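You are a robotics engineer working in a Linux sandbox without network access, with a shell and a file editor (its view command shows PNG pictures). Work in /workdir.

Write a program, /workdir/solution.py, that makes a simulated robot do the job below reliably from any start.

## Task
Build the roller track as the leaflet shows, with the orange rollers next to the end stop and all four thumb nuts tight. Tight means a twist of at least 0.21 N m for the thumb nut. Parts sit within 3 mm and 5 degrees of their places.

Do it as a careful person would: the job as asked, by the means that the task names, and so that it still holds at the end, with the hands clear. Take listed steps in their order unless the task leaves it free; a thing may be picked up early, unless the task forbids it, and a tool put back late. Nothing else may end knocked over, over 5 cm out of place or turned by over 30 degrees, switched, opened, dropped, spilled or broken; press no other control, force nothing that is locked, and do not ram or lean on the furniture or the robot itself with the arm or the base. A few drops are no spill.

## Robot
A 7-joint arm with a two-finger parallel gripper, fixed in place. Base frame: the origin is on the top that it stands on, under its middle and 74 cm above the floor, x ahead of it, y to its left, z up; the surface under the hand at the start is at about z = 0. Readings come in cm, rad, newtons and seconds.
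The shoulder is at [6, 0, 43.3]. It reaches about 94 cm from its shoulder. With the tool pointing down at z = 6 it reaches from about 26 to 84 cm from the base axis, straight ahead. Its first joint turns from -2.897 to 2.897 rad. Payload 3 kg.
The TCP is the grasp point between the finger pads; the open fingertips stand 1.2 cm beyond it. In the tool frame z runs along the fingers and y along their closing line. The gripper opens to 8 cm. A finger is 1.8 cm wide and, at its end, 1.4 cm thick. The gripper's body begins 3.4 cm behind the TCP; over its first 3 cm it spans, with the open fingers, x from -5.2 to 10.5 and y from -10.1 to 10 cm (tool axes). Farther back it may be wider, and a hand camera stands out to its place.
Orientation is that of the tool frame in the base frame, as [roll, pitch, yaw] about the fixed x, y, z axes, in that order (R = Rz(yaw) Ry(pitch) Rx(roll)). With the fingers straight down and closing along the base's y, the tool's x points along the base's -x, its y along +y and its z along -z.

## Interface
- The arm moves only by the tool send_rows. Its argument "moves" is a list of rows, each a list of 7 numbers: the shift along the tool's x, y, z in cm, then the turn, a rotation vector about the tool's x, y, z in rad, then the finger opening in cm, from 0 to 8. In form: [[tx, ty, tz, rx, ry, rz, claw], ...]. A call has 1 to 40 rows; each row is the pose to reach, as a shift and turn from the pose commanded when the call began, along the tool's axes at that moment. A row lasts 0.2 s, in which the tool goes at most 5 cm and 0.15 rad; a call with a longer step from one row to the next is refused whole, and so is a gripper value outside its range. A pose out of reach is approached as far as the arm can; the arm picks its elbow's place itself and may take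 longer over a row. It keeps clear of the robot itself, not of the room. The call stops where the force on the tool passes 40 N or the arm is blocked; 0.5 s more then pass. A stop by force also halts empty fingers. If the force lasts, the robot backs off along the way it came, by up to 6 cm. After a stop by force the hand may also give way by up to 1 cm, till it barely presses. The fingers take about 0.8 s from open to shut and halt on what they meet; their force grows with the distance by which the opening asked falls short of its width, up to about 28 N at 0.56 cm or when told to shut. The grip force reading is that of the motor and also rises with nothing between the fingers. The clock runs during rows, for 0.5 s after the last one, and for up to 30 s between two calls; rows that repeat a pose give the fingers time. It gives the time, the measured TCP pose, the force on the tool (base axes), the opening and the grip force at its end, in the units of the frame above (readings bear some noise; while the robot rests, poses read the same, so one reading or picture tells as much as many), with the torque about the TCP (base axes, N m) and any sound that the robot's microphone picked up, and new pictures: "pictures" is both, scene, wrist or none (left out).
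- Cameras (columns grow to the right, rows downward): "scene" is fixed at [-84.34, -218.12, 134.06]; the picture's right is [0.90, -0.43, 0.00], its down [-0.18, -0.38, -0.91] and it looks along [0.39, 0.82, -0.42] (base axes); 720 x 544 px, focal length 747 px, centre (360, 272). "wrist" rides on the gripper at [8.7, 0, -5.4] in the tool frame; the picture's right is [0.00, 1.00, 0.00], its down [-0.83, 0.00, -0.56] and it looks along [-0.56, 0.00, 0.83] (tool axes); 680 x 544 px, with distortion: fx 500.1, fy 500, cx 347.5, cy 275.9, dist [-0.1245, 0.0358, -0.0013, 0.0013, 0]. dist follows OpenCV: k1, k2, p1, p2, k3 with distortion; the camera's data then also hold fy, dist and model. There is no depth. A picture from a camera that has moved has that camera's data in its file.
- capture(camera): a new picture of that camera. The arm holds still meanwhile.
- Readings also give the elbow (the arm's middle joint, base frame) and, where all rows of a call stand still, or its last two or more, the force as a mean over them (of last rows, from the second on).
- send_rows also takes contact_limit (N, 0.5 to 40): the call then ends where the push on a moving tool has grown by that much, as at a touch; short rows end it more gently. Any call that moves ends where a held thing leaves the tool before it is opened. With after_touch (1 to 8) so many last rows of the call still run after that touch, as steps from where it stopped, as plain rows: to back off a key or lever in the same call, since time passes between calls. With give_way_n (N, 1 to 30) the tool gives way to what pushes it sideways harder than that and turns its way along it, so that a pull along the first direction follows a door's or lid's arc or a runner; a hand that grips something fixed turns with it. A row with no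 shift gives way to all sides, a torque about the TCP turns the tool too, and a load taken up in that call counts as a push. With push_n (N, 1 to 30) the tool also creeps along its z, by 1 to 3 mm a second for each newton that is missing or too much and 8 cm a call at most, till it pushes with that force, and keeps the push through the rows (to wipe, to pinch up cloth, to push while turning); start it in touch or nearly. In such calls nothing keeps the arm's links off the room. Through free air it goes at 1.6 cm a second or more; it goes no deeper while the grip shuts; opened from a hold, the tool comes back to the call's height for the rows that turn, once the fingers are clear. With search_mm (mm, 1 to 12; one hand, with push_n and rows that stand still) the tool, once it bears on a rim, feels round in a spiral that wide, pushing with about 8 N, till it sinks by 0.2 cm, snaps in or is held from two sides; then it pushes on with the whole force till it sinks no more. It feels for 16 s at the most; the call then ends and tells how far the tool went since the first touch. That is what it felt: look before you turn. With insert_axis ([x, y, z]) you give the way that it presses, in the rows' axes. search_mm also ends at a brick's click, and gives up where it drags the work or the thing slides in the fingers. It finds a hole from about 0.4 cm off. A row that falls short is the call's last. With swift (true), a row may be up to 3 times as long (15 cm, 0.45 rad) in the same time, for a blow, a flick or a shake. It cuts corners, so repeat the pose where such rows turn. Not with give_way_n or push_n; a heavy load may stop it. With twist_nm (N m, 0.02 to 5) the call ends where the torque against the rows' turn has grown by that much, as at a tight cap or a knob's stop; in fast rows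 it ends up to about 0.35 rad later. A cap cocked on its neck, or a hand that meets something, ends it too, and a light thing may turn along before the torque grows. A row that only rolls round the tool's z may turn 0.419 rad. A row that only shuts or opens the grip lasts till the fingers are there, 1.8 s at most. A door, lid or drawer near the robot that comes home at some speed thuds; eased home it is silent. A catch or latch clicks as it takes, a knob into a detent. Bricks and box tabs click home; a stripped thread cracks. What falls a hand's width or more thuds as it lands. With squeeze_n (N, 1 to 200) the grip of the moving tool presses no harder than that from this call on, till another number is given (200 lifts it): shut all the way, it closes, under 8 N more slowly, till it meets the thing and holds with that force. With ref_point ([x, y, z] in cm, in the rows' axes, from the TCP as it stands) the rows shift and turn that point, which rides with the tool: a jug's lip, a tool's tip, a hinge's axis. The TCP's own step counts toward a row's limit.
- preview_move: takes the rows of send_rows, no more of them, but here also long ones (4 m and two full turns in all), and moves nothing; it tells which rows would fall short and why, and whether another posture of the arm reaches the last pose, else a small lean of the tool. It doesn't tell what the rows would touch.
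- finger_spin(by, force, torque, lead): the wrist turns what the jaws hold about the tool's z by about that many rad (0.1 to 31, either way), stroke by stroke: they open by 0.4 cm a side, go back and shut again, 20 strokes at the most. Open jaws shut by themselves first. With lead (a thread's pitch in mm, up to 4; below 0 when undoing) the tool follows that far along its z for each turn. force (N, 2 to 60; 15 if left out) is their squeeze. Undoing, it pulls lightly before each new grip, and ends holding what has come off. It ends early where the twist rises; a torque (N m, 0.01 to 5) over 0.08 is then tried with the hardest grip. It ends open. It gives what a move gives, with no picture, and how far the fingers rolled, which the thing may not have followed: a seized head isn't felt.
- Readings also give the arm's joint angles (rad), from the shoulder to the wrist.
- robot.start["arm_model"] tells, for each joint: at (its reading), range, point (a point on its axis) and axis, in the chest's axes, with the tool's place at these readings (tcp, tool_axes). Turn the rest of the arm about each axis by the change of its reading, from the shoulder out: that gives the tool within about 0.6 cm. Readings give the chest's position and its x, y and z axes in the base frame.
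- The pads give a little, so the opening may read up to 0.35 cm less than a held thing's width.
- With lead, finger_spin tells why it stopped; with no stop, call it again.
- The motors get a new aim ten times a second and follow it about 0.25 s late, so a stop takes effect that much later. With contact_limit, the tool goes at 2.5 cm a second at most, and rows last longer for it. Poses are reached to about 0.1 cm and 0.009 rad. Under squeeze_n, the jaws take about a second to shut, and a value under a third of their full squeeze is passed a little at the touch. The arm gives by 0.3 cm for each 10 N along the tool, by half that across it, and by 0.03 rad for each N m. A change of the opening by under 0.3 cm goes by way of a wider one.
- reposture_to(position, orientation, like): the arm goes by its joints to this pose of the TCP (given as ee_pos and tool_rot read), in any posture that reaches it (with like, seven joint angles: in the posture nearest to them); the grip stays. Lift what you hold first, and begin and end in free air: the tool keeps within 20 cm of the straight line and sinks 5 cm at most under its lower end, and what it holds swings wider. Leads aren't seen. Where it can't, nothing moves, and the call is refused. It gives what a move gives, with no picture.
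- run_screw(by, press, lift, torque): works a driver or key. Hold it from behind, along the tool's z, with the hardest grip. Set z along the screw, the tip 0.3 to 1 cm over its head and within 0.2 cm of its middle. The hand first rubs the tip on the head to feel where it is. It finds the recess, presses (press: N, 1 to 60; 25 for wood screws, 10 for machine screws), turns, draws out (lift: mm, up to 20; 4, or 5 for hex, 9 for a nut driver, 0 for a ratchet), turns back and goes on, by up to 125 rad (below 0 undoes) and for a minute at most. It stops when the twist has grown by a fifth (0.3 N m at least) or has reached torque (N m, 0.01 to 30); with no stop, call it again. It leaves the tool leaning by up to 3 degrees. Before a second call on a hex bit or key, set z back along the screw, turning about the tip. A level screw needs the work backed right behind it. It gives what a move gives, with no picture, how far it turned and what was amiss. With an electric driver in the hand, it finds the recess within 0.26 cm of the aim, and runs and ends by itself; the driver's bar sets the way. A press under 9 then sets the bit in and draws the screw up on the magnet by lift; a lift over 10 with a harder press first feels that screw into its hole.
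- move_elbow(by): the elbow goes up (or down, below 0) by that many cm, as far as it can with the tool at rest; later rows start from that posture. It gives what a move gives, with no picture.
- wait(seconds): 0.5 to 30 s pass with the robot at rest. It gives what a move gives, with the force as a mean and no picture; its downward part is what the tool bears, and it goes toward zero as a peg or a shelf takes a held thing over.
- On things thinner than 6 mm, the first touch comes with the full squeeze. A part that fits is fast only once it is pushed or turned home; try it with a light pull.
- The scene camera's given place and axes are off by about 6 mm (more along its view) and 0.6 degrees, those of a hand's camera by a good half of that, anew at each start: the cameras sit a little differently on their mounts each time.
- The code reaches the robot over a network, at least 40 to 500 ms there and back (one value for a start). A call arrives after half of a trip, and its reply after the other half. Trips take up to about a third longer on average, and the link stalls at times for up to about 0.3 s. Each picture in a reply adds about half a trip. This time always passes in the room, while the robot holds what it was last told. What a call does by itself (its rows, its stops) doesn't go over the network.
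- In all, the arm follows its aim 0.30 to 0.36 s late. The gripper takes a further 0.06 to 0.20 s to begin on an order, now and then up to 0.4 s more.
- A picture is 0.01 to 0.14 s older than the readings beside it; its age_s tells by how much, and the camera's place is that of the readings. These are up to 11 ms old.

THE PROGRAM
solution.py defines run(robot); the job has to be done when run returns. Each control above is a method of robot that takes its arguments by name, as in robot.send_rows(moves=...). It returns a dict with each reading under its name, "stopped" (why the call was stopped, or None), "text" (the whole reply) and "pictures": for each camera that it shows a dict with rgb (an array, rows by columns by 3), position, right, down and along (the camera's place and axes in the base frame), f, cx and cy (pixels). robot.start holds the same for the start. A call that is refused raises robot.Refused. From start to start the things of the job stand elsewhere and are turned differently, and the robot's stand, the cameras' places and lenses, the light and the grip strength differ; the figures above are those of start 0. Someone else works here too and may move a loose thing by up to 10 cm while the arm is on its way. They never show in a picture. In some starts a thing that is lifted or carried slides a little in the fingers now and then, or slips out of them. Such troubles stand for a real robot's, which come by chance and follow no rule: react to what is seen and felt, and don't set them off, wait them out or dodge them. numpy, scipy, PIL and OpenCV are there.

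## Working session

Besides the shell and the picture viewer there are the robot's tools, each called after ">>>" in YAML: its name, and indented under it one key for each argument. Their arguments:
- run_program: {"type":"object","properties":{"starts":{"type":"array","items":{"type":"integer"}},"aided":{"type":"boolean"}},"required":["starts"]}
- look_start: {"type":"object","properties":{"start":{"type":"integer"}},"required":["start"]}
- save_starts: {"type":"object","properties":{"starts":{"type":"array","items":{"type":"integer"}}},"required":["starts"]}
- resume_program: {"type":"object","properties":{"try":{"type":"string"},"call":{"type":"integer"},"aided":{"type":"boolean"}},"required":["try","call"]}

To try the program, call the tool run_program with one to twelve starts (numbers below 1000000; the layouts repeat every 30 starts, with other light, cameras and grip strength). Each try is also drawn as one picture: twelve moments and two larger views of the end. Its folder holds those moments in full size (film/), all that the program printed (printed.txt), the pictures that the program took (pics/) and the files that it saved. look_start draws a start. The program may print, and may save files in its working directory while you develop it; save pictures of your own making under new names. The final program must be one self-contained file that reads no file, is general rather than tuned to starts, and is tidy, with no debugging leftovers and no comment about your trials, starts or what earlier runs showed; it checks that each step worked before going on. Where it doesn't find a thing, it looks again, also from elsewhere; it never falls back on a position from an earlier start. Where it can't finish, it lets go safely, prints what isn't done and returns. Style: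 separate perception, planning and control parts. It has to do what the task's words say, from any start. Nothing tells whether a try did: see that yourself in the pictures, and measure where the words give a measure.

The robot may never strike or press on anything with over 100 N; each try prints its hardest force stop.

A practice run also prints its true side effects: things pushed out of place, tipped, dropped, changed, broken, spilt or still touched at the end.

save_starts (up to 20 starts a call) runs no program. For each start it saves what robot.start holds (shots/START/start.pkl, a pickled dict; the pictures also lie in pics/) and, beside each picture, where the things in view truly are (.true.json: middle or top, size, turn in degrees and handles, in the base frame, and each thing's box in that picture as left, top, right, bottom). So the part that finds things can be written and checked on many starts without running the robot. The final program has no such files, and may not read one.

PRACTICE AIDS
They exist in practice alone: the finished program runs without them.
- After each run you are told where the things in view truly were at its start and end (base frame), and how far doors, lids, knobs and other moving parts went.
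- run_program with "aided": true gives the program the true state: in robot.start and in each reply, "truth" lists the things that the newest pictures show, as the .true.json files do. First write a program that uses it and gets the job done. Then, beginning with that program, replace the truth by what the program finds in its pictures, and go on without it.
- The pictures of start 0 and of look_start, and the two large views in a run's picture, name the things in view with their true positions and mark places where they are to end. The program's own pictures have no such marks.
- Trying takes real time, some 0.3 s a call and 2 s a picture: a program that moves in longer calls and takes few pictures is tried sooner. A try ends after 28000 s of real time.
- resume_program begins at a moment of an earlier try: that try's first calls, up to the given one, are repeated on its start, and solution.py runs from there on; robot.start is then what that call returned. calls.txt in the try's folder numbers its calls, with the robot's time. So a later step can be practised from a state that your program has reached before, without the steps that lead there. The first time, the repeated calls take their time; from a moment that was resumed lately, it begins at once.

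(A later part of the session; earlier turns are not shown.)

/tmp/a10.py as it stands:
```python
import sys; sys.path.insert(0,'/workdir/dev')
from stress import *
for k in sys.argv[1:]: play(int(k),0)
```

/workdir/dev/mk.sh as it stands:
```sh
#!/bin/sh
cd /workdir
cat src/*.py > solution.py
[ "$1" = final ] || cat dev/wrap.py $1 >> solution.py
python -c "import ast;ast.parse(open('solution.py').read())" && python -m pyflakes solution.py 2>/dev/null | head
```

```bash
cd /workdir && cat src/60_job.py
```

```text
# =============================================================================
# Control: handling the parts
# =============================================================================

SNUG_TWIST, TIGHT_TWIST, AMPLE_TWIST = 0.12, 0.28, 0.4  # N m; tight is above the 0.21 asked for by more than the noise
TIGHTENING_STEP = 0.09
TURNING_HEIGHT = RAIL_TOP + BAR.height + FINGERTIP + 0.35


class Lost(Trouble):
    """A part has to be looked for afresh."""

    def __init__(self, thing, reason="the {} is not where it was"):
        super().__init__(reason.format(thing.kind.name))
        self.thing = thing


class Hands:
    """Takes, sets down, drags and turns single parts."""

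    def __init__(self, arm, scout, bench):
        self.arm, self.scout, self.bench = arm, scout, bench
        self.held, self.origin = np.eye(4), None

    @property
    def part(self):
        """The pose of the held part."""
        return self.arm.pose @ self.held

    def _correction(self, thing):
        """How a part lies now against how it was thought to, by a look from close by."""
        kind, before = thing.kind, thing.pose
        if not self.scout.look_again(thing):
            raise Lost(thing)
        if thing.kind is not kind or not is_small(step_between(before, thing.pose), 0.7, 0.06):
            raise Trouble(f"the {thing.kind.name} has moved")
        return thing.pose @ inverse(before)

    def _look_at_held(self, seat):
        """Corrects the held part's pose; only a part that is to be built in must be seen."""
        found = self.scout.look_at_held(self.arm.load, self.held)
        if found is None and seat.built_in:
            raise Trouble(f"the {seat.kind.name} has slid too far in the fingers")
        self.held = self.held if found is None else found

    def take(self, transfer):
        arm, thing = self.arm, transfer.thing
        arm.travel(transfer.approach, transfer.grip.opening)
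        correction = self._correction(thing)
        grip = correction @ transfer.grip.pose
        above = grip @ shift(z=-min(FINGERTIP + thing.kind.height / 2 + 0.4, 5.5))
        if not arm.creep(straight_path(arm.aim, above, 0.5), 8.0):
            arm.settle(above)
            arm.creep(straight_path(arm.aim, grip, 0.35), 8.0)
        if distance(arm.pose, grip) > 0.4:
            raise OutOfReach(transfer.grip.pose)
        if not arm.grip(thing.kind):
            arm.open_to(transfer.grip.opening)
            raise Lost(thing)
        self.held = in_hand(arm.pose, thing.pose)
        self.origin = Seat("place it came from", thing.kind, self.part, transfer.lift[0][2, 3] - grip[2, 3], False)
        self.bench.loose.remove(thing)
        for corner in transfer.lift:
            arm.move(correction @ corner)
        self._look_at_held(transfer.seat)

    def carry(self, seat):
        """Brings the held part to just above a seat, and returns the pose that it is to have there; or None."""
        for goal in itertools.islice(self.scout.planner().goals(seat, self.held, margin=-0.15), 6):
            if self.scout.travel(lambda planner: planner.carry(seat, goal, self.held, planner.joints, planner.pose)):
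                return goal
        return None

    def _lower(self, poses):
        """Takes the held part slowly through some poses until it bears, and tells whether it is about down."""
        tools = [pose @ inverse(self.held) for pose in poses]
        self.arm.settle(tools[0])
        self.arm.creep(tools[1:], 6.0)
        return self.part[2, 3] < poses[-1][2, 3] + 0.55

    def _ease_in(self, seat, goal):
        """Eases a part that has caught to and fro under a light push, and lowers it further if it then sinks."""
        arm = self.arm
        arm.rub([shift(*(0.18 * side * goal[:3, axis])) @ arm.aim for axis in (1, 0) for side in (-1, 1, 0)], 3.5, 0.08)
        if self.part[2, 3] < goal[2, 3] + seat.entry - 0.5:
            bottom = level(*self.part[:2, 3], goal[2, 3] - 0.3, heading(goal))
            arm.creep(straight_path(arm.aim, bottom @ inverse(self.held), 0.13), 6.0)

    def insert(self, seat, goal):
        """Lowers the held part onto its seat; where it catches, it is lifted and tried afresh."""
        arm = self.arm
        for trial in trial_goals(seat, goal):
            self._look_at_held(seat)
            if not self.scout.planner().has_room(seat, goal @ inverse(self.held), margin=-0.3):
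                raise Trouble(f"the {seat.kind.name} has slid too far in the fingers")
            is_down = self._lower(way_in(seat, trial, arm.aim))
            if not is_down and seat.built_in and seat.kind is not STOP:
                self._ease_in(seat, goal)
            self._look_at_held(seat)
            if seat.holds(self.part, 2.5 if seat.kind is STOP else 1.0):
                return
            tilt = abs(self.part[2, 0] - goal[2, 0])
            arm.move(raised(arm.aim, goal[2, 3] + seat.entry + 0.9 - self.part[2, 3] + 8 * tilt))
        raise Trouble(f"the {seat.kind.name} does not go onto its seat")

    def bring(self, transfer):
        """Takes a part and sets it on a seat, where it is still held."""
        seat = transfer.seat
        self.take(transfer)
        goal = self.carry(seat)
        if goal is None:
            raise OutOfReach(transfer.grip.pose)
        if seat.kind is NUT and seat.built_in:
            self.start_nut(seat, goal)
        else:
            self.insert(seat, goal)
        self.origin = None
        return Thing(seat.kind, goal)

    def let_go(self):
        arm = self.arm
        arm.open_to(release_opening(arm.load) if arm.load else max(arm.opening, min(arm.gap + 0.5, 8.0)))
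        arm.retreat(min(6.0, 20.0 - arm.aim[2, 3]))

    def _put_back(self):
        self.arm.move(raised(self.arm.aim, 2.0))
        goal = self.carry(self.origin)
        if goal is not None:
            self.insert(self.origin, goal)
            self.origin = None

    def free(self):
        """Puts a carried part back where it came from or, failing that, down where it is; then draws back."""
        arm = self.arm
        with suppress(Trouble):
            if arm.load and self.origin:
                self._put_back()
        with suppress(Trouble):
            if arm.load and self.origin:
                arm.creep(straight_path(arm.aim, raised(arm.aim, FINGERTIP - arm.aim[2, 3]), 0.3), 4.0)
        self.let_go()

    def start_nut(self, seat, goal):
        """Sets the held nut on its stud and turns it, until a light pull shows that the thread has taken."""
        arm, on_stud = self.arm, goal[2, 3] + seat.entry - 0.22
        for _ in range(4):
            self._look_at_held(seat)
            self._lower(straight_path(raised(goal, seat.entry + 0.5), raised(goal, 0.1), 0.08))
            if self.part[2, 3] > on_stud:
                arm.feel_for_hole()
            if self.part[2, 3] < on_stud:
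                axis = shift(*self.part[:3, 3])
                arm.through([axis @ turn(z=-angle) @ inverse(axis) @ arm.aim
                             for angle in np.linspace(0, FIRST_TURN, 19)[1:]], push_n=3.0)
                if arm.creep(straight_path(arm.aim, raised(arm.aim, 0.6), 0.06), 7.0):
                    return
            arm.move(raised(goal, seat.entry + 1.0) @ inverse(self.held))
        raise Trouble("the thumb nut does not go onto its stud")

    def _regrip_nut(self, seat, nut):
        """Turns the open hand back as far as it can go and grips the nut; returns how far it can then turn."""
        arm = self.arm
        arm.open_to(release_opening(NUT))
        arm.move(pointing_down(*seat.pose[:2, 3], TURNING_HEIGHT, heading(arm.aim)))
        back = self.scout.planner().stroke(nut, -LONGEST_STROKE)
        if back:
            arm.roll(back)
        arm.settle(pointing_down(*seat.pose[:2, 3], TURNING_HEIGHT, heading(arm.aim)))
        if not arm.grip(NUT, 28.0):
            raise Trouble("the thumb nut is not on its stud")
        stroke = self.scout.planner().stroke(nut, LONGEST_STROKE)
        if stroke < 0.5:
            raise Trouble("the hand has no room to turn the thumb nut")
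        return stroke

    def _pull_up(self, stroke):
        """Turns a snug nut on in small steps, and returns the most twist that it has borne over two of them."""
        twists, most = [0.0], 0.0
        while most < AMPLE_TWIST and len(twists) * TIGHTENING_STEP <= min(stroke, 1.8):
            self.arm.roll(TIGHTENING_STEP)
            twists.append(self.arm.twist)
            most = max(most, np.mean(twists[-2:]))
        return most

    def tighten_nut(self, seat, nut):
        """Runs a nut down in long strokes and, once it is snug, in small steps until the twist is enough."""
        arm, turned, snug = self.arm, 0.0, False
        if not arm.load:
            poses = [pointing_down(*nut.place[:2], TURNING_HEIGHT, yaw) for yaw in np.pi * np.array([1.0, 0.5, 1.5, 0.0])]
            if not any(self.scout.go(raised(pose, 3.0), release_opening(NUT), [pose]) for pose in poses):
                raise Trouble("the hand cannot get at the thumb nut")
        while turned < 2.5 * 2 * np.pi * seat.entry / THREAD_PITCH:
            stroke = self._regrip_nut(seat, nut)
            turned += stroke
            if snug:
                twist = self._pull_up(stroke)
                if twist > TIGHT_TWIST:
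                    return
                snug = twist > SNUG_TWIST
            else:
                snug = arm.roll(stroke, 0.25, THREAD_PITCH, twist_nm=0.2) or arm.twist > SNUG_TWIST
        raise Trouble("the thumb nut does not get tight")

    def drag(self, drag):
        """Draws a part over the table, and returns the place where it should be then."""
        arm, thing = self.arm, drag.thing
        arm.travel(drag.approach, 0.0)
        correction = self._correction(thing)
        touch, step = correction @ drag.touch, drag.end[:3, 3] - drag.touch[:3, 3]
        try:
            arm.settle(touch @ shift(z=-0.7))
        except OutOfReach as trouble:
            raise OutOfReach(drag.touch) from trouble
        if not (arm.creep(straight_path(arm.aim, touch @ shift(z=0.6), 0.12), 5.0) and arm.press(7.0)):
            raise Lost(thing)
        if arm.creep(straight_path(arm.aim, shift(*step) @ arm.aim, 0.3), 20.0):
            self.bench.out_of_reach.append(drag.touch)
        self.bench.loose.remove(thing)
        arm.retreat(4.0)
        return thing.place + step

    def push_leaflet(self):
        """Slides the leaflet back a little, where it leaves no room for the hand over the far rail."""
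        for limit in (15.0, 20.0, 25.0):
            push = self.scout.planner().leaflet_push()
            if push is None:
                break
            if not self.scout.go(push[0], 8.0, push[1:]):
                raise OutOfReach(push[0])
            stopped = self.arm.creep(straight_path(*push, 0.25), limit)
            self.arm.move(push[0])
            self.scout.find_leaflet()
            if not stopped:
                break
        self.bench.leaflet_pushed = True


# =============================================================================
# The job
# =============================================================================

TRIES, DEAD_END = 12, 3  # for each seat; a try that finds nothing to do counts as several


class Job:
    def __init__(self, robot):
        self.bench = Bench(Calibration())
        self.arm = Arm(robot, self.bench.calibration)
        self.scout = Scout(self.arm, self.bench)
        self.hands = Hands(self.arm, self.scout, self.bench)
        self.tries = Counter()

    def build(self):
        """Fills the seats in their order, and looks over the work before it is covered and at the end."""
        self.scout.survey()
        for kinds in ((*ROLLERS, STOP), PARTS):
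            while seats := [seat for seat in self.bench.open_seats() if seat.kind in kinds]:
                seat = seats[0]
                if not self.bench.of_kind(seat.kind):
                    self.scout.search()
                if not self.bench.of_kind(seat.kind):
                    raise Trouble(f"no {seat.kind.name} is to be seen")
                if self.tries[seat] >= TRIES:
                    raise Trouble(f"the {seat.name} could not be fitted")
                self.tries[seat] += 1
                self._try(seat)
                if seats[-1] in self.bench.built:
                    self._reopen(self.scout.inspect())

    def _try(self, seat):
        """Takes one step towards filling a seat, and sets things right after trouble."""
        try:
            self._advance(seat)
        except Trouble as trouble:
            print(f"Trouble with the {seat.name}: {trouble}.")
            if isinstance(trouble, OutOfReach):
                self.bench.out_of_reach.append(trouble.pose)
            if isinstance(trouble, Lost):
                self.bench.loose.remove(trouble.thing)
                self.bench.mistaken.append(trouble.thing)
            self.hands.free()
            self.scout.search(trouble.thing.place if isinstance(trouble, Lost) else self.hands.part[:3, 3])
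            if isinstance(trouble, Slipped):
                self._reopen(self.scout.inspect())

    def _reopen(self, seats):
        """Takes parts that do not sit right for loose ones again, and looks how they lie."""
        for seat in seats:
            print(f"The {seat.name} does not sit right.")
            del self.bench.built[seat]
        for seat in seats:
            self.scout.search(seat.pose[:3, 3])

    def _advance(self, seat):
        """Does the next thing that a seat needs: fits a part, or first brings one to where it can be taken."""
        bench, hands, planner = self.bench, self.hands, self.scout.planner()
        things = bench.of_kind(seat.kind)
        if seat.kind is BAR and not bench.leaflet_pushed:
            return hands.push_leaflet()
        for thing in filter(seat.has_caught, things):
            return self._finish(seat, thing)
        buried = [nut for nut in bench.of_kind(NUT) if seat.kind in ROLLERS and in_frame(nut.place)]
        step = planner.rescue(buried) or planner.next_step(things, seat)
        if step is None and bench.out_of_reach:
            return bench.out_of_reach.clear()
        if step is None:
            self.tries[seat] += DEAD_END - 1
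            raise Lost(min(things, key=lambda thing: thing.support), "the hand cannot get at the {}")
        if isinstance(step, Drag):
            return self.scout.search(hands.drag(step))
        thing = hands.bring(step)
        if step.seat is seat:
            bench.add(thing)
            return self._finish(seat, thing)
        hands.let_go()
        return self.scout.search(thing.place)

    def _finish(self, seat, thing):
        """Tightens a part on its seat if it is a nut, lets go of it and checks how it sits."""
        if seat.kind is NUT:
            self.hands.tighten_nut(seat, thing)
        self.hands.let_go()
        self.bench.loose.remove(thing)
        self.bench.built[seat] = thing
        self.bench.out_of_reach.clear()
        if not self.scout.confirms(seat, [self.arm.look()]):
            self._reopen([seat])


def run(robot):
    job = Job(robot)
    try:
        job.build()
    except Trouble as trouble:
        undone = ", ".join(seat.name for seat in job.bench.open_seats()) or "the whole track"
        print(f"Stopped, as {trouble}. Not done: {undone}.")
    else:
        print("The roller track is built.")
```

```bash
cd /workdir && (timeout 200 python /tmp/a10.py 28 4 3 > /tmp/s1.txt 2>&1 & timeout 200 python /tmp/a10.py 12 25 17 > /tmp/s2.txt 2>&1; wait); cat /tmp/s1.txt /tmp/s2.txt
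```

```text
28 28 base y 1 tP Dg(0.0,-6) g Dg(0.0,6) g t t tP t tP t 55s
4 4 base y 1 tP g Dg(-3.0,3) g t t t tP t 12s
3 3 base y 10 g Dg(-2.0,0) g t t tP t tP t 14s
12 12 base y -14 g g t t t tP t 8s
25 25 base y -14 g Dg(0.0,3) g t t t t 9s
17 17 base y 1 Dg(0.0,-3) g Dg(0.0,-3) g t t t tP t 17s
```

```bash
cd /workdir && sh dev/mk.sh && rm -rf /tmp/src_035 && cp -r src /tmp/src_035
```

```text
(no output)
```

>>> run_program:
  starts: [437,432,424,448,422,430,420,421,425,426,428,429]

```text
start 437: the program ran to its end; ended at 1437 s after 798 calls; force stops 0; side effects: none; picture: runs/035_start437/film.png
truly, at the start (base frame, cm): steel roller middle [40.5, 44.7, 2.4], turned -90.0 degrees; steel roller middle [40.5, 35.9, 2.4], turned -90.0 degrees; steel roller middle [40.5, 31.4, 2.4], turned -90.0 degrees; steel roller middle [40.5, 27.1, 2.4], turned -90.0 degrees; steel roller middle [40.5, -29.3, 2.4], turned -90.0 degrees; steel roller middle [40.5, -38.1, 2.4], turned -90.0 degrees; steel roller middle [40.5, -42.5, 2.4], turned -90.0 degrees; brake roller middle [40.5, 40.2, 2.4], turned -90.0 degrees; brake roller middle [40.5, -33.8, 2.4], turned -90.0 degrees; red end stop middle [25.5, -34.6, 4.4], turned 0.0 degrees; yellow guide bar middle [15.8, -4.5, 0.9], turned -91.0 degrees; yellow guide bar middle [21.7, -3.3, 0.9], turned -93.0 degrees; thumb nut middle [20.4, 26.9, 0.8], turned 107.0 degrees; thumb nut middle [28.4, 29.7, 0.8], turned 97.0 degrees; track leaflet middle [62.5, 0.0, 13.3], turned -90.0 degrees
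truly, at the end (base frame, cm): steel roller middle [39.9, 17.9, 4.2], turned -90.0 degrees; steel roller middle [40.0, -5.1, 4.2], turned -90.0 degrees; steel roller middle [40.0, -0.5, 4.2], turned -90.0 degrees; steel roller middle [39.9, 4.0, 4.2], turned -90.0 degrees; steel roller middle [40.0, 13.3, 4.2], turned -90.0 degrees; steel roller middle [40.0, -9.7, 4.2], turned -90.0 degrees; steel roller middle [40.0, 8.7, 4.2], turned -90.0 degrees; brake roller middle [39.9, -14.4, 4.2], turned -90.0 degrees; brake roller middle [40.0, -18.9, 4.2], turned -90.0 degrees; red end stop middle [39.9, -22.3, 5.8], turned -90.0 degrees; yellow guide bar middle [48.7, -0.6, 5.9], turned -90.0 degrees; yellow guide bar middle [31.2, -0.6, 5.9], turned -90.0 degrees; thumb nut middle [31.3, -16.7, 7.6], turned 64.0 degrees; thumb nut middle [48.7, -16.7, 7.6], turned -37.0 degrees; thumb nut middle [48.7, 15.5, 7.6], turned 73.0 degrees; thumb nut middle [31.3, 15.5, 7.6], turned 68.0 degrees
built 16, t 1436, real 1737, cpu 103

start 432: the program ran to its end; ended at 1295 s after 692 calls; force stops 0; side effects: none; picture: runs/035_start432/film.png
truly, at the start (base frame, cm): steel roller middle [70.8, 13.5, 2.4], turned -135.0 degrees; steel roller middle [64.6, 7.3, 2.4], turned -135.0 degrees; steel roller middle [61.4, 4.1, 2.4], turned -135.0 degrees; steel roller middle [58.4, 1.1, 2.4], turned -135.0 degrees; steel roller middle [18.5, -38.8, 2.4], turned -135.0 degrees; steel roller middle [12.3, -45.0, 2.4], turned -135.0 degrees; steel roller middle [9.2, -48.1, 2.4], turned -135.0 degrees; brake roller middle [67.6, 10.3, 2.4], turned -135.0 degrees; brake roller middle [15.3, -42.0, 2.4], turned -135.0 degrees; red end stop middle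 [4.2, -31.9, 4.4], turned -45.0 degrees; yellow guide bar middle [17.6, -5.8, 0.9], turned -138.0 degrees; yellow guide bar middle [26.1, -5.8, 0.9], turned -134.0 degrees; thumb nut middle [51.6, 31.9, 0.8], turned -46.0 degrees; thumb nut middle [57.1, 16.9, 0.8], turned 26.0 degrees; thumb nut middle [49.4, 11.8, 0.8], turned 16.0 degrees
truly, at the end (base frame, cm): steel roller middle [48.2, -8.3, 4.2], turned -135.0 degrees; steel roller middle [41.8, -14.9, 4.2], turned -135.0 degrees; steel roller middle [38.5, -18.1, 4.2], turned -135.0 degrees; steel roller middle [35.2, -21.3, 4.2], turned -135.0 degrees; steel roller middle [51.5, -5.0, 4.2], turned -135.0 degrees; steel roller middle [32.0, -24.6, 4.2], turned -135.0 degrees; steel roller middle [44.9, -11.6, 4.2], turned -135.0 degrees; brake roller middle [28.7, -27.8, 4.2], turned -135.0 degrees; brake roller middle [25.5, -31.1, 4.2], turned -135.0 degrees; red end stop middle [23.1, -33.4, 5.8], turned -135.0 degrees; yellow guide bar middle [44.6, -24.2, 5.9], turned -135.0 degrees; yellow guide bar middle [32.3, -11.8, 5.9], turned -135.0 degrees; thumb nut middle [56.0, -12.9, 7.6], turned -83.0 degrees; thumb nut middle [33.2, -35.6, 7.6], turned -22.0 degrees; thumb nut middle [43.7, -0.6, 7.6], turned -15.0 degrees; thumb nut middle [20.9, -23.3, 7.6], turned -48.0 degrees
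built 16, t 1295, real 1556, cpu 68

start 424: the program ran to its end; ended at 1477 s after 774 calls; force stops 0; side effects: none; picture: runs/035_start424/film.png
truly, at the start (base frame, cm): steel roller middle [40.5, 44.7, 2.4], turned -90.0 degrees; steel roller middle [40.5, 35.9, 2.4], turned -90.0 degrees; steel roller middle [40.5, 31.4, 2.4], turned -90.0 degrees; steel roller middle [40.5, 27.1, 2.4], turned -90.0 degrees; steel roller middle [40.5, -29.3, 2.4], turned -90.0 degrees; steel roller middle [40.5, -38.1, 2.4], turned -90.0 degrees; steel roller middle [40.5, -42.5, 2.4], turned -90.0 degrees; brake roller middle [40.5, 40.2, 2.4], turned -90.0 degrees; brake roller middle [40.5, -33.8, 2.4], turned -90.0 degrees; red end stop middle [25.5, -34.6, 4.4], turned 0.0 degrees; yellow guide bar middle [19.8, -13.3, 0.9], turned -95.0 degrees; yellow guide bar middle [28.5, 5.3, 0.9], turned -89.0 degrees; thumb nut middle [36.1, 51.5, 0.8], turned -114.0 degrees; thumb nut middle [27.2, 39.9, 0.8], turned 112.0 degrees; thumb nut middle [17.2, 21.7, 0.8], turned 145.0 degrees; thumb nut middle [37.5, 20.7, 0.8], turned 128.0 degrees
truly, at the end (base frame, cm): steel roller middle [40.0, 13.2, 4.2], turned -90.0 degrees; steel roller middle [40.0, -5.2, 4.2], turned -90.0 degrees; steel roller middle [40.0, 4.1, 4.2], turned -90.0 degrees; steel roller middle [40.0, -0.6, 4.2], turned -90.0 degrees; steel roller middle [40.0, 17.8, 4.2], turned -90.0 degrees; steel roller middle [40.1, -9.7, 4.2], turned -90.0 degrees; steel roller middle [39.9, 8.7, 4.2], turned -90.0 degrees; brake roller middle [40.0, -19.0, 4.2], turned -90.0 degrees; brake roller middle [40.0, -14.3, 4.2], turned -90.0 degrees; red end stop middle [40.0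, -22.3, 5.8], turned 90.0 degrees; yellow guide bar middle [48.7, -0.6, 5.9], turned -90.0 degrees; yellow guide bar middle [31.3, -0.7, 5.9], turned -90.0 degrees; thumb nut middle [48.7, 15.5, 7.6], turned -150.0 degrees; thumb nut middle [31.3, 15.5, 7.6], turned 79.0 degrees; thumb nut middle [31.3, -16.7, 7.6], turned 111.0 degrees; thumb nut middle [48.7, -16.7, 7.6], turned 31.0 degrees
built 16, t 1476, real 1772, cpu 93

start 448: the program ran to its end; ended at 1526 s after 807 calls; force stops 0; side effects: none; picture: runs/035_start448/film.png
truly, at the start (base frame, cm): steel roller middle [40.5, 44.7, 2.4], turned -90.0 degrees; steel roller middle [40.5, 35.9, 2.4], turned -90.0 degrees; steel roller middle [40.5, 31.3, 2.4], turned -90.0 degrees; steel roller middle [40.5, 27.1, 2.4], turned -90.0 degrees; steel roller middle [40.5, -29.3, 2.4], turned -90.0 degrees; steel roller middle [40.5, -38.1, 2.4], turned -90.0 degrees; steel roller middle [40.5, -42.5, 2.4], turned -90.0 degrees; brake roller middle [40.5, 40.1, 2.4], turned -90.0 degrees; brake roller middle [40.5, -33.9, 2.4], turned -90.0 degrees; red end stop middle [25.5, -34.6, 4.4], turned 0.0 degrees; yellow guide bar middle [17.2, -1.5, 0.9], turned -100.0 degrees; yellow guide bar middle [28.4, 6.1, 0.9], turned -88.0 degrees; thumb nut middle [24.0, 50.4, 0.8], turned -103.0 degrees; thumb nut middle [44.7, 21.4, 0.8], turned -160.0 degrees; track leaflet middle [61.4, 8.1, 13.3], turned -88.0 degrees
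truly, at the end (base frame, cm): steel roller middle [40.0, 17.9, 4.2], turned -90.0 degrees; steel roller middle [40.0, -5.1, 4.2], turned -90.0 degrees; steel roller middle [40.1, 4.0, 4.2], turned -90.0 degrees; steel roller middle [40.1, -0.5, 4.2], turned -90.0 degrees; steel roller middle [40.1, 13.3, 4.2], turned -90.0 degrees; steel roller middle [40.0, -9.8, 4.2], turned -90.0 degrees; steel roller middle [40.1, 8.7, 4.2], turned -90.0 degrees; brake roller middle [40.0, -14.3, 4.2], turned -90.0 degrees; brake roller middle [40.0, -19.0, 4.2], turned -90.0 degrees; red end stop middle [40.0, -22.3, 5.8], turned 90.0 degrees; yellow guide bar middle [48.8, -0.7, 5.9], turned -90.0 degrees; yellow guide bar middle [31.3, -0.6, 5.9], turned -90.0 degrees; thumb nut middle [31.3, -16.7, 7.6], turned -149.0 degrees; thumb nut middle [48.7, -16.7, 7.6], turned 62.0 degrees; thumb nut middle [48.7, 15.5, 7.6], turned 0.0 degrees; thumb nut middle [31.3, 15.5, 7.6], turned 152.0 degrees
built 16, t 1526, real 1882, cpu 147

start 422: the program ran to its end; ended at 2195 s after 1216 calls; force stops 0; side effects: none; picture: runs/035_start422/film.png
truly, at the start (base frame, cm): steel roller middle [40.5, 69.7, 2.4], turned -90.0 degrees; steel roller middle [40.5, 60.9, 2.4], turned -90.0 degrees; steel roller middle [40.5, 56.3, 2.4], turned -90.0 degrees; steel roller middle [40.5, 52.1, 2.4], turned -90.0 degrees; steel roller middle [40.5, -4.3, 2.4], turned -90.0 degrees; steel roller middle [40.5, -13.1, 2.4], turned -90.0 degrees; steel roller middle [40.5, -17.5, 2.4], turned -90.0 degrees; brake roller middle [40.5, 65.1, 2.4], turned -90.0 degrees; brake roller middle [40.5, -8.9, 2.4], turned -90.0 degrees; red end stop middle [25.5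, -9.6, 4.4], turned 0.0 degrees; yellow guide bar middle [19.7, 19.7, 0.9], turned -86.0 degrees; yellow guide bar middle [27.7, 21.8, 0.9], turned -92.0 degrees; thumb nut middle [29.7, 75.3, 0.8], turned 91.0 degrees; thumb nut middle [15.8, 55.8, 0.8], turned 95.0 degrees; thumb nut middle [20.6, 54.2, 0.8], turned -5.0 degrees; thumb nut middle [20.6, 47.0, 0.8], turned -34.0 degrees
truly, at the end (base frame, cm): steel roller middle [39.9, 38.3, 4.2], turned -90.0 degrees; steel roller middle [40.1, 15.3, 4.2], turned -90.0 degrees; steel roller middle [40.1, 24.5, 4.2], turned -90.0 degrees; steel roller middle [39.9, 19.9, 4.2], turned -90.0 degrees; steel roller middle [40.0, 42.9, 4.2], turned -90.0 degrees; steel roller middle [40.1, 29.1, 4.2], turned -90.0 degrees; steel roller middle [40.1, 33.7, 4.2], turned -90.0 degrees; brake roller middle [39.9, 6.0, 4.2], turned -90.0 degrees; brake roller middle [40.0, 10.6, 4.2], turned -90.0 degrees; red end stop middle [40.0, 2.7, 5.8], turned -90.0 degrees; yellow guide bar middle [48.6, 24.5, 5.9], turned -90.0 degrees; yellow guide bar middle [31.3, 24.5, 5.9], turned -90.0 degrees; thumb nut middle [31.3, 8.3, 7.6], turned 80.0 degrees; thumb nut middle [48.7, 8.3, 7.6], turned 43.0 degrees; thumb nut middle [48.7, 40.5, 7.6], turned -70.0 degrees; thumb nut middle [31.3, 40.5, 7.6], turned -71.0 degrees
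built 16, t 2194, real 2562, cpu 172

start 430: the program ran to its end; ended at 1376 s after 771 calls; force stops 0; side effects: none; picture: runs/035_start430/film.png
truly, at the start (base frame, cm): steel roller middle [40.5, 34.7, 2.4], turned -90.0 degrees; steel roller middle [40.5, 25.9, 2.4], turned -90.0 degrees; steel roller middle [40.5, 21.4, 2.4], turned -90.0 degrees; steel roller middle [40.5, 17.1, 2.4], turned -90.0 degrees; steel roller middle [40.5, -39.3, 2.4], turned -90.0 degrees; steel roller middle [40.5, -48.1, 2.4], turned -90.0 degrees; steel roller middle [40.5, -52.5, 2.4], turned -90.0 degrees; brake roller middle [40.5, 30.2, 2.4], turned -90.0 degrees; brake roller middle [40.5, -43.8, 2.4], turned -90.0 degrees; red end stop middle [25.5, -44.6, 4.4], turned 0.0 degrees; yellow guide bar middle [18.4, -14.9, 0.9], turned -84.0 degrees; yellow guide bar middle [25.6, -13.3, 0.9], turned -88.0 degrees; thumb nut middle [35.8, 1.0, 0.8], turned -109.0 degrees; track leaflet middle [61.3, -12.9, 13.3], turned -91.0 degrees
truly, at the end (base frame, cm): steel roller middle [40.0, 7.8, 4.2], turned -90.0 degrees; steel roller middle [39.9, -6.0, 4.2], turned -90.0 degrees; steel roller middle [39.9, -15.1, 4.2], turned -90.0 degrees; steel roller middle [40.0, -10.5, 4.2], turned -90.0 degrees; steel roller middle [39.9, 3.3, 4.2], turned -90.0 degrees; steel roller middle [40.0, -19.7, 4.2], turned -90.0 degrees; steel roller middle [40.1, -1.3, 4.2], turned -90.0 degrees; brake roller middle [40.0, -29.0, 4.2], turned -90.0 degrees; brake roller middle [39.9, -24.3, 4.2], turned -90.0 degrees; red end stop middle [40.1, -32.3, 5.8], turned -90.0 degrees; yellow guide bar middle [48.8, -10.5, 5.9], turned -90.0 degrees;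 yellow guide bar middle [31.3, -10.6, 5.9], turned -90.0 degrees; thumb nut middle [48.7, -26.7, 7.6], turned 132.0 degrees; thumb nut middle [31.3, 5.5, 7.6], turned 81.0 degrees; thumb nut middle [31.3, -26.7, 7.6], turned 55.0 degrees; thumb nut middle [48.7, 5.5, 7.6], turned -149.0 degrees
built 16, t 1376, real 1688, cpu 84

start 420: the program ran to its end; ended at 1412 s after 772 calls; force stops 0; side effects: none; picture: runs/035_start420/film.png
truly, at the start (base frame, cm): steel roller middle [40.5, 59.7, 2.4], turned -90.0 degrees; steel roller middle [40.5, 50.9, 2.4], turned -90.0 degrees; steel roller middle [40.5, 46.4, 2.4], turned -90.0 degrees; steel roller middle [40.5, 42.1, 2.4], turned -90.0 degrees; steel roller middle [40.5, -14.3, 2.4], turned -90.0 degrees; steel roller middle [40.5, -23.1, 2.4], turned -90.0 degrees; steel roller middle [40.5, -27.5, 2.4], turned -90.0 degrees; brake roller middle [40.5, 55.2, 2.4], turned -90.0 degrees; brake roller middle [40.5, -18.8, 2.4], turned -90.0 degrees; red end stop middle [25.5, -19.6, 4.4], turned 0.0 degrees; yellow guide bar middle [19.1, 6.1, 0.9], turned -90.0 degrees; yellow guide bar middle [27.3, 13.9, 0.9], turned -85.0 degrees; thumb nut middle [27.2, 67.9, 0.8], turned -112.0 degrees; thumb nut middle [27.0, 48.0, 0.8], turned 107.0 degrees; thumb nut middle [17.1, 48.5, 0.8], turned 122.0 degrees; thumb nut middle [27.9, 40.5, 0.8], turned 70.0 degrees
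truly, at the end (base frame, cm): steel roller middle [40.0, 32.9, 4.2], turned -90.0 degrees; steel roller middle [39.9, 19.1, 4.2], turned -90.0 degrees; steel roller middle [39.9, 14.5, 4.2], turned -90.0 degrees; steel roller middle [40.0, 9.9, 4.2], turned -90.0 degrees; steel roller middle [39.9, 28.3, 4.2], turned -90.0 degrees; steel roller middle [40.0, 5.3, 4.2], turned -90.0 degrees; steel roller middle [39.9, 23.6, 4.2], turned -90.0 degrees; brake roller middle [40.1, 0.7, 4.2], turned -90.0 degrees; brake roller middle [40.0, -3.9, 4.2], turned -90.0 degrees; red end stop middle [40.1, -7.3, 5.8], turned -90.0 degrees; yellow guide bar middle [48.6, 14.5, 5.9], turned -90.0 degrees; yellow guide bar middle [31.3, 14.4, 5.9], turned -90.0 degrees; thumb nut middle [31.3, -1.7, 7.6], turned -163.0 degrees; thumb nut middle [48.7, -1.7, 7.6], turned 91.0 degrees; thumb nut middle [48.7, 30.5, 7.6], turned 86.0 degrees; thumb nut middle [31.3, 30.5, 7.6], turned 20.0 degrees
built 16, t 1412, real 1728, cpu 120

start 421: the program ran to its end; ended at 1262 s after 720 calls; force stops 0; side effects: none; picture: runs/035_start421/film.png
truly, at the start (base frame, cm): steel roller middle [40.5, 69.7, 2.4], turned -90.0 degrees; steel roller middle [40.5, 60.9, 2.4], turned -90.0 degrees; steel roller middle [40.5, 56.4, 2.4], turned -90.0 degrees; steel roller middle [40.5, 52.1, 2.4], turned -90.0 degrees; steel roller middle [40.5, -4.3, 2.4], turned -90.0 degrees; steel roller middle [40.5, -13.1, 2.4], turned -90.0 degrees; steel roller middle [40.5, -17.5, 2.4], turned -90.0 degrees; brake roller middle [40.5, 65.2, 2.4], turned -90.0 degrees; brake roller middle [40.5, -8.8, 2.4], turned -90.0 degrees; red end stop middle [25.5, -9.6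, 4.4], turned 0.0 degrees; yellow guide bar middle [16.8, 19.6, 0.9], turned -98.0 degrees; yellow guide bar middle [27.7, 25.6, 0.9], turned -91.0 degrees; thumb nut middle [24.8, 66.0, 0.8], turned 26.0 degrees; thumb nut middle [28.1, 60.4, 0.8], turned 55.0 degrees; track leaflet middle [60.4, 30.0, 13.3], turned -89.0 degrees
truly, at the end (base frame, cm): steel roller middle [39.9, 38.3, 4.2], turned -90.0 degrees; steel roller middle [40.0, 19.9, 4.2], turned -90.0 degrees; steel roller middle [39.9, 29.1, 4.2], turned -90.0 degrees; steel roller middle [40.0, 24.5, 4.2], turned -90.0 degrees; steel roller middle [40.1, 42.9, 4.2], turned -90.0 degrees; steel roller middle [40.0, 15.3, 4.2], turned -90.0 degrees; steel roller middle [40.0, 33.7, 4.2], turned -90.0 degrees; brake roller middle [40.1, 10.7, 4.2], turned -90.0 degrees; brake roller middle [40.0, 6.1, 4.2], turned -90.0 degrees; red end stop middle [39.9, 2.7, 5.8], turned 90.0 degrees; yellow guide bar middle [48.7, 24.4, 5.9], turned -90.0 degrees; yellow guide bar middle [31.2, 24.3, 5.9], turned -90.0 degrees; thumb nut middle [48.7, 8.3, 7.6], turned 142.0 degrees; thumb nut middle [48.7, 40.5, 7.6], turned -17.0 degrees; thumb nut middle [31.3, 40.5, 7.6], turned 24.0 degrees; thumb nut middle [31.3, 8.3, 7.6], turned -87.0 degrees
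built 16, t 1262, real 1576, cpu 65

start 425: the program ran to its end; ended at 1476 s after 688 calls; force stops 0; side effects: none; picture: runs/035_start425/film.png
truly, at the start (base frame, cm): steel roller middle [40.5, 59.7, 2.4], turned -90.0 degrees; steel roller middle [40.5, 50.9, 2.4], turned -90.0 degrees; steel roller middle [40.5, 46.4, 2.4], turned -90.0 degrees; steel roller middle [40.5, -14.3, 2.4], turned -90.0 degrees; steel roller middle [40.5, -23.1, 2.4], turned -90.0 degrees; steel roller middle [40.5, -27.5, 2.4], turned -90.0 degrees; brake roller middle [40.5, 55.2, 2.4], turned -90.0 degrees; brake roller middle [40.5, -18.8, 2.4], turned -90.0 degrees; red end stop middle [25.5, -19.6, 4.4], turned 0.0 degrees; yellow guide bar middle [17.6, 24.2, 0.9], turned -85.0 degrees; yellow guide bar middle [25.3, 13.9, 0.9], turned -87.0 degrees; thumb nut middle [19.3, 57.2, 0.8], turned -76.0 degrees; thumb nut middle [26.9, 53.9, 0.8], turned 90.0 degrees; thumb nut middle [5.5, 37.9, 0.8], turned -150.0 degrees; thumb nut middle [25.5, 37.2, 0.8], turned -155.0 degrees; track leaflet middle [61.7, 16.5, 13.3], turned -89.0 degrees
truly, at the end (base frame, cm): steel roller middle [39.9, 32.9, 4.2], turned -90.0 degrees; steel roller middle [39.9, 19.1, 4.2], turned -90.0 degrees; steel roller middle [39.9, 9.8, 4.2], turned -90.0 degrees; steel roller middle [40.0, 14.5, 4.2], turned -90.0 degrees; steel roller middle [39.9, 28.3, 4.2], turned -90.0 degrees; steel roller middle [40.0, 5.3, 4.2], turned -90.0 degrees; steel roller middle [40.0, 23.7, 4.2], turned -90.0 degrees; brake roller middle [40.0, 0.7, 4.2], turned -90.0 degrees; brake roller middle [39.9, -3.9, 4.2], turned -90.0 degrees; red end stop middle [39.9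, -7.3, 5.8], turned -90.0 degrees; yellow guide bar middle [48.7, 14.5, 5.9], turned -90.0 degrees; yellow guide bar middle [31.2, 14.3, 5.9], turned -90.0 degrees; thumb nut middle [48.7, -1.7, 7.6], turned -114.0 degrees; thumb nut middle [31.3, 30.5, 7.6], turned 66.0 degrees; thumb nut middle [48.7, 30.5, 7.6], turned 177.0 degrees; thumb nut middle [31.3, -1.7, 7.6], turned 166.0 degrees
built 16, t 1475, real 1660, cpu 57

start 426: the program ran to its end; ended at 1599 s after 910 calls; force stops 0; side effects: none; picture: runs/035_start426/film.png
truly, at the start (base frame, cm): steel roller middle [40.5, 49.7, 2.4], turned -90.0 degrees; steel roller middle [40.5, 40.9, 2.4], turned -90.0 degrees; steel roller middle [40.5, 36.3, 2.4], turned -90.0 degrees; steel roller middle [40.5, 32.1, 2.4], turned -90.0 degrees; steel roller middle [40.5, -24.3, 2.4], turned -90.0 degrees; steel roller middle [40.5, -33.1, 2.4], turned -90.0 degrees; steel roller middle [40.5, -37.5, 2.4], turned -90.0 degrees; brake roller middle [40.5, 45.1, 2.4], turned -90.0 degrees; brake roller middle [40.5, -28.9, 2.4], turned -90.0 degrees; red end stop middle [25.5, -29.6, 4.4], turned 0.0 degrees; yellow guide bar middle [16.9, 1.4, 0.9], turned -96.0 degrees; yellow guide bar middle [24.2, 2.1, 0.9], turned -92.0 degrees; thumb nut middle [23.0, 30.8, 0.8], turned 95.0 degrees; thumb nut middle [28.0, 27.0, 0.8], turned -55.0 degrees; track leaflet middle [61.4, -1.4, 13.3], turned -86.0 degrees
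truly, at the end (base frame, cm): steel roller middle [40.1, 22.8, 4.2], turned -90.0 degrees; steel roller middle [40.0, 9.1, 4.2], turned -90.0 degrees; steel roller middle [40.0, 4.5, 4.2], turned -90.0 degrees; steel roller middle [39.9, -0.1, 4.2], turned -90.0 degrees; steel roller middle [40.0, 18.3, 4.2], turned -90.0 degrees; steel roller middle [40.0, -4.7, 4.2], turned -90.0 degrees; steel roller middle [40.0, 13.7, 4.2], turned -90.0 degrees; brake roller middle [40.1, -9.3, 4.2], turned -90.0 degrees; brake roller middle [40.1, -14.0, 4.2], turned -90.0 degrees; red end stop middle [40.0, -17.3, 5.8], turned -90.0 degrees; yellow guide bar middle [48.8, 4.5, 5.9], turned -90.0 degrees; yellow guide bar middle [31.3, 4.5, 5.9], turned -90.0 degrees; thumb nut middle [48.7, 20.5, 7.6], turned 45.0 degrees; thumb nut middle [48.7, -11.7, 7.6], turned 123.0 degrees; thumb nut middle [31.3, 20.5, 7.6], turned -149.0 degrees; thumb nut middle [31.3, -11.7, 7.6], turned -106.0 degrees
built 16, t 1599, real 1876, cpu 114

start 428: the program ran to its end; ended at 1526 s after 738 calls; force stops 1, the hardest at 40 N; side effects: none; picture: runs/035_start428/film.png
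truly, at the start (base frame, cm): steel roller middle [40.5, 59.7, 2.4], turned -90.0 degrees; steel roller middle [40.5, 50.9, 2.4], turned -90.0 degrees; steel roller middle [40.5, 46.3, 2.4], turned -90.0 degrees; steel roller middle [40.5, 42.1, 2.4], turned -90.0 degrees; steel roller middle [40.5, -14.3, 2.4], turned -90.0 degrees; steel roller middle [40.5, -23.1, 2.4], turned -90.0 degrees; steel roller middle [40.5, -27.5, 2.4], turned -90.0 degrees; brake roller middle [40.5, 55.1, 2.4], turned -90.0 degrees; brake roller middle [40.5, -18.9, 2.4], turned -90.0 degrees; red end stop middle [25.5, -19.6, 4.4], turned 0.0 degrees; yellow guide bar middle [17.6, 8.1, 0.9], turned -97.0 degrees; yellow guide bar middle [28.1, 16.1, 0.9], turned -92.0 degrees; thumb nut middle [19.7, 50.4, 0.8], turned -22.0 degrees; thumb nut middle [27.4, 57.7, 0.8], turned 117.0 degrees; thumb nut middle [27.2, 47.1, 0.8], turned 112.0 degrees; thumb nut middle [16.3, 40.7, 0.8], turned -94.0 degrees
truly, at the end (base frame, cm): steel roller middle [39.9, 32.9, 4.2], turned -90.0 degrees; steel roller middle [39.9, 19.1, 4.2], turned -90.0 degrees; steel roller middle [40.0, 9.8, 4.2], turned -90.0 degrees; steel roller middle [39.9, 14.5, 4.2], turned -90.0 degrees; steel roller middle [40.0, 28.2, 4.2], turned -90.0 degrees; steel roller middle [40.0, 5.3, 4.2], turned -90.0 degrees; steel roller middle [40.0, 23.7, 4.2], turned -90.0 degrees; brake roller middle [40.0, 0.6, 4.2], turned -90.0 degrees; brake roller middle [39.9, -4.0, 4.2], turned -90.0 degrees; red end stop middle [40.1, -7.3, 5.8], turned 90.0 degrees; yellow guide bar middle [31.3, 14.4, 5.9], turned -90.0 degrees; yellow guide bar middle [48.6, 14.5, 5.9], turned -90.0 degrees; thumb nut middle [48.7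, -1.7, 7.6], turned -71.0 degrees; thumb nut middle [31.3, -1.7, 7.6], turned 81.0 degrees; thumb nut middle [31.3, 30.5, 7.6], turned 92.0 degrees; thumb nut middle [48.7, 30.5, 7.6], turned -133.0 degrees
built 16, t 1526, real 1734, cpu 85

start 429: the program ran to its end; ended at 1709 s after 995 calls; force stops 0; side effects: none; picture: runs/035_start429/film.png
truly, at the start (base frame, cm): steel roller middle [40.5, 44.7, 2.4], turned -90.0 degrees; steel roller middle [40.5, 35.9, 2.4], turned -90.0 degrees; steel roller middle [40.5, 31.4, 2.4], turned -90.0 degrees; steel roller middle [40.5, 27.1, 2.4], turned -90.0 degrees; steel roller middle [40.5, -29.3, 2.4], turned -90.0 degrees; steel roller middle [40.5, -38.1, 2.4], turned -90.0 degrees; steel roller middle [40.5, -42.5, 2.4], turned -90.0 degrees; brake roller middle [40.5, 40.2, 2.4], turned -90.0 degrees; brake roller middle [40.5, -33.8, 2.4], turned -90.0 degrees; red end stop middle [25.5, -34.6, 4.4], turned 0.0 degrees; yellow guide bar middle [18.7, 2.0, 0.9], turned -99.0 degrees; yellow guide bar middle [26.2, -4.3, 0.9], turned -91.0 degrees; thumb nut middle [27.8, 25.4, 0.8], turned 112.0 degrees; thumb nut middle [45.8, 10.7, 0.8], turned -76.0 degrees; track leaflet middle [60.1, 1.2, 13.3], turned -89.0 degrees
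truly, at the end (base frame, cm): steel roller middle [40.0, 17.9, 4.2], turned -90.0 degrees; steel roller middle [40.0, -5.1, 4.2], turned -90.0 degrees; steel roller middle [40.1, 4.1, 4.2], turned -90.0 degrees; steel roller middle [39.9, -0.5, 4.2], turned -90.0 degrees; steel roller middle [40.0, 13.3, 4.2], turned -90.0 degrees; steel roller middle [40.0, -9.7, 4.2], turned -90.0 degrees; steel roller middle [40.0, 8.7, 4.2], turned -90.0 degrees; brake roller middle [40.1, -14.3, 4.2], turned -90.0 degrees; brake roller middle [40.0, -19.0, 4.2], turned -90.0 degrees; red end stop middle [40.1, -22.3, 5.8], turned 90.0 degrees; yellow guide bar middle [48.7, -0.5, 5.9], turned -90.0 degrees; yellow guide bar middle [31.2, -0.6, 5.9], turned -90.0 degrees; thumb nut middle [48.7, -16.7, 7.6], turned 110.0 degrees; thumb nut middle [48.7, 15.5, 7.6], turned 40.0 degrees; thumb nut middle [31.3, -16.7, 7.6], turned 82.0 degrees; thumb nut middle [31.3, 15.5, 7.6], turned -125.0 degrees
built 16, t 1709, real 1973, cpu 114
```

```bash
cd /workdir && for r in runs/035_*; do echo "== $r"; grep -v '^built' $r/printed.txt | cut -c1-150; done; cat dev/tight.py; cat dev/f1.py
```

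```text
== runs/035_start420
== runs/035_start421
== runs/035_start422
== runs/035_start424
== runs/035_start425
== runs/035_start426
== runs/035_start428
== runs/035_start429
== runs/035_start430
== runs/035_start432
== runs/035_start437
== runs/035_start448
def _survey(self, _f=Scout.survey):
    _f(self); b = self.bench
    b.seats = [s for s in b.seats if s.kind in (BAR, NUT)][:4]
    for t in list(b.loose):
        if t.kind not in (BAR, NUT): b.loose.remove(t); b.fixtures += t.solids
    for t in b.of_kind(NUT)[2:]: b.loose.remove(t); b.fixtures += t.solids
Scout.survey = _survey
def _tighten(self, seat, nut, _f=Hands.tighten_nut):
    _f(self, seat, nut); arm = self.arm
    def yaw():
        arm.look(); T = [t for t in _J['truth'] if 'nut' in t['name']]
        return min(T, key=lambda t: np.linalg.norm(apply(arm.base, t['centre']) - nut.place))['yaw']
    y0, total, out = yaw(), 0, ['%d' % (100 * arm.twist), 'F%.0f' % arm.state['finger_force']]
    for _ in range(3):
        stroke = self._regrip_nut(seat, nut); out.append('|')
        for k in range(min(14, int(stroke / .09))):
            arm.roll(.09); a = arm.twist; crack = 'crack' in arm.state['text']
            y = yaw(); total += (y0 - y + 180) % 360 - 180; y0 = y
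            out.append('%d:%d%s' % (100 * a, total, 'CRACK' * crack))
    _print(' '.join(out))
Hands.tighten_nut = _tighten
import sys; sys.path.insert(0,'/workdir/dev')
from replay import *
for d in sorted(sum([glob.glob('/workdir/runs/'+p) for p in sys.argv[1:]],[])):
    try: r=Run(d)
    except Exception: continue
    for l in r.log:
        if l['tag']=='call' and l['o']['stopped'] and ('limit at' in l['o']['stopped'] or 'block' in l['o']['stopped']):
            print(d[-11:],l['call'],l['name'],{k:(np.round(v[0],2).tolist(),v[1]) if k=='moves' else v for k,v in l['kw'].items() if k not in('like','position','orientation')},apply(r.base,l['o']['ee_pos']).round(1),l['o']['force'],l['o']['stopped'][11:70],np.round(l['o']['joint angles'],1))
```

```bash
cd /workdir && python dev/f1.py '035_*' | cut -c1-400; for r in runs/035_*; do echo "== $r"; grep -i -E 'trouble|stopped|not sit|built\.' $r/trace.txt | cut -c1-130; done
```

```text
35_start428 335 send_rows {'moves': ([-4.09, 3.53, -0.0, 0.0, 0.0, 0.0, 0.0], 19), 'contact_limit': 20.0} [-19.8  11.8   2.8] [0.1, 0.4, 0.2] row 3: the force on the tool passed its limit at 40 N (the  [ 0.9  0.7  0.2  2.8  0.4 -0.4  0.8]
== runs/035_start420
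[ 588 c344] PRINT The guide bar on the far rail does not sit right.
[1412 c772] PRINT The roller track is built.
== runs/035_start421
[1262 c720] PRINT The roller track is built.
== runs/035_start422
[ 598 c337]   !! insert Trouble the end stop does not go onto its seat
[ 598 c337] PRINT Trouble with the end stop in its slot: the end stop does not go onto its seat.
[ 746 c430]   !! insert Trouble the end stop does not go onto its seat
[ 746 c430] PRINT Trouble with the end stop in its slot: the end stop does not go onto its seat.
[ 902 c531]   !! insert Trouble the end stop does not go onto its seat
[ 902 c531] PRINT Trouble with the end stop in its slot: the end stop does not go onto its seat.
[1055 c631]   !! insert Trouble the end stop does not go onto its seat
[1055 c631] PRINT Trouble with the end stop in its slot: the end stop does not go onto its seat.
[1711 c982]   hole True [-8.76, 16.17, 8.26] F [-1.1, 0.0, 0.3] stopped in row 5: it sank and bears again, or is held from two sid
[1942 c1084]   !! take Trouble the thumb nut has moved
[1942 c1084] PRINT Trouble with the thumb nut on the right near stud: the thumb nut has moved.
[2194 c1216] PRINT The roller track is built.
== runs/035_start424
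[1476 c774] PRINT The roller track is built.
== runs/035_start425
[1118 c527]   hole True [-8.69, 16.03, 8.17] F [-0.4, -0.9, 2.1] stopped in row 5: it sank and bears again, or is held from two si
[1475 c688] PRINT The roller track is built.
== runs/035_start426
[1599 c910] PRINT The roller track is built.
== runs/035_start428
[1188 c581]   hole True [-8.73, 16.01, 8.23] F [-0.1, 0.4, 0.6] stopped in row 5: it sank and bears again, or is held from two sid
[1526 c738] PRINT The roller track is built.
== runs/035_start429
[1163 c652]   hole True [-8.71, 16.1, 8.24] F [0.8, 1.0, -1.4] stopped in row 5: it sank and bears again, or is held from two side
[1434 c837] PRINT Trouble with the thumb nut on the right near stud: the thumb nut is not where it was.
[1709 c995] PRINT The roller track is built.
== runs/035_start430
[1376 c771] PRINT The roller track is built.
== runs/035_start432
[1295 c692] PRINT The roller track is built.
== runs/035_start437
[ 535 c303] PRINT Trouble with the guide bar on the far rail: the arm does not reach a pose.
[1436 c798] PRINT The roller track is built.
== runs/035_start448
[ 575 c319] PRINT Trouble with the guide bar on the far rail: the arm does not reach a pose.
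[1526 c807] PRINT The roller track is built.
```

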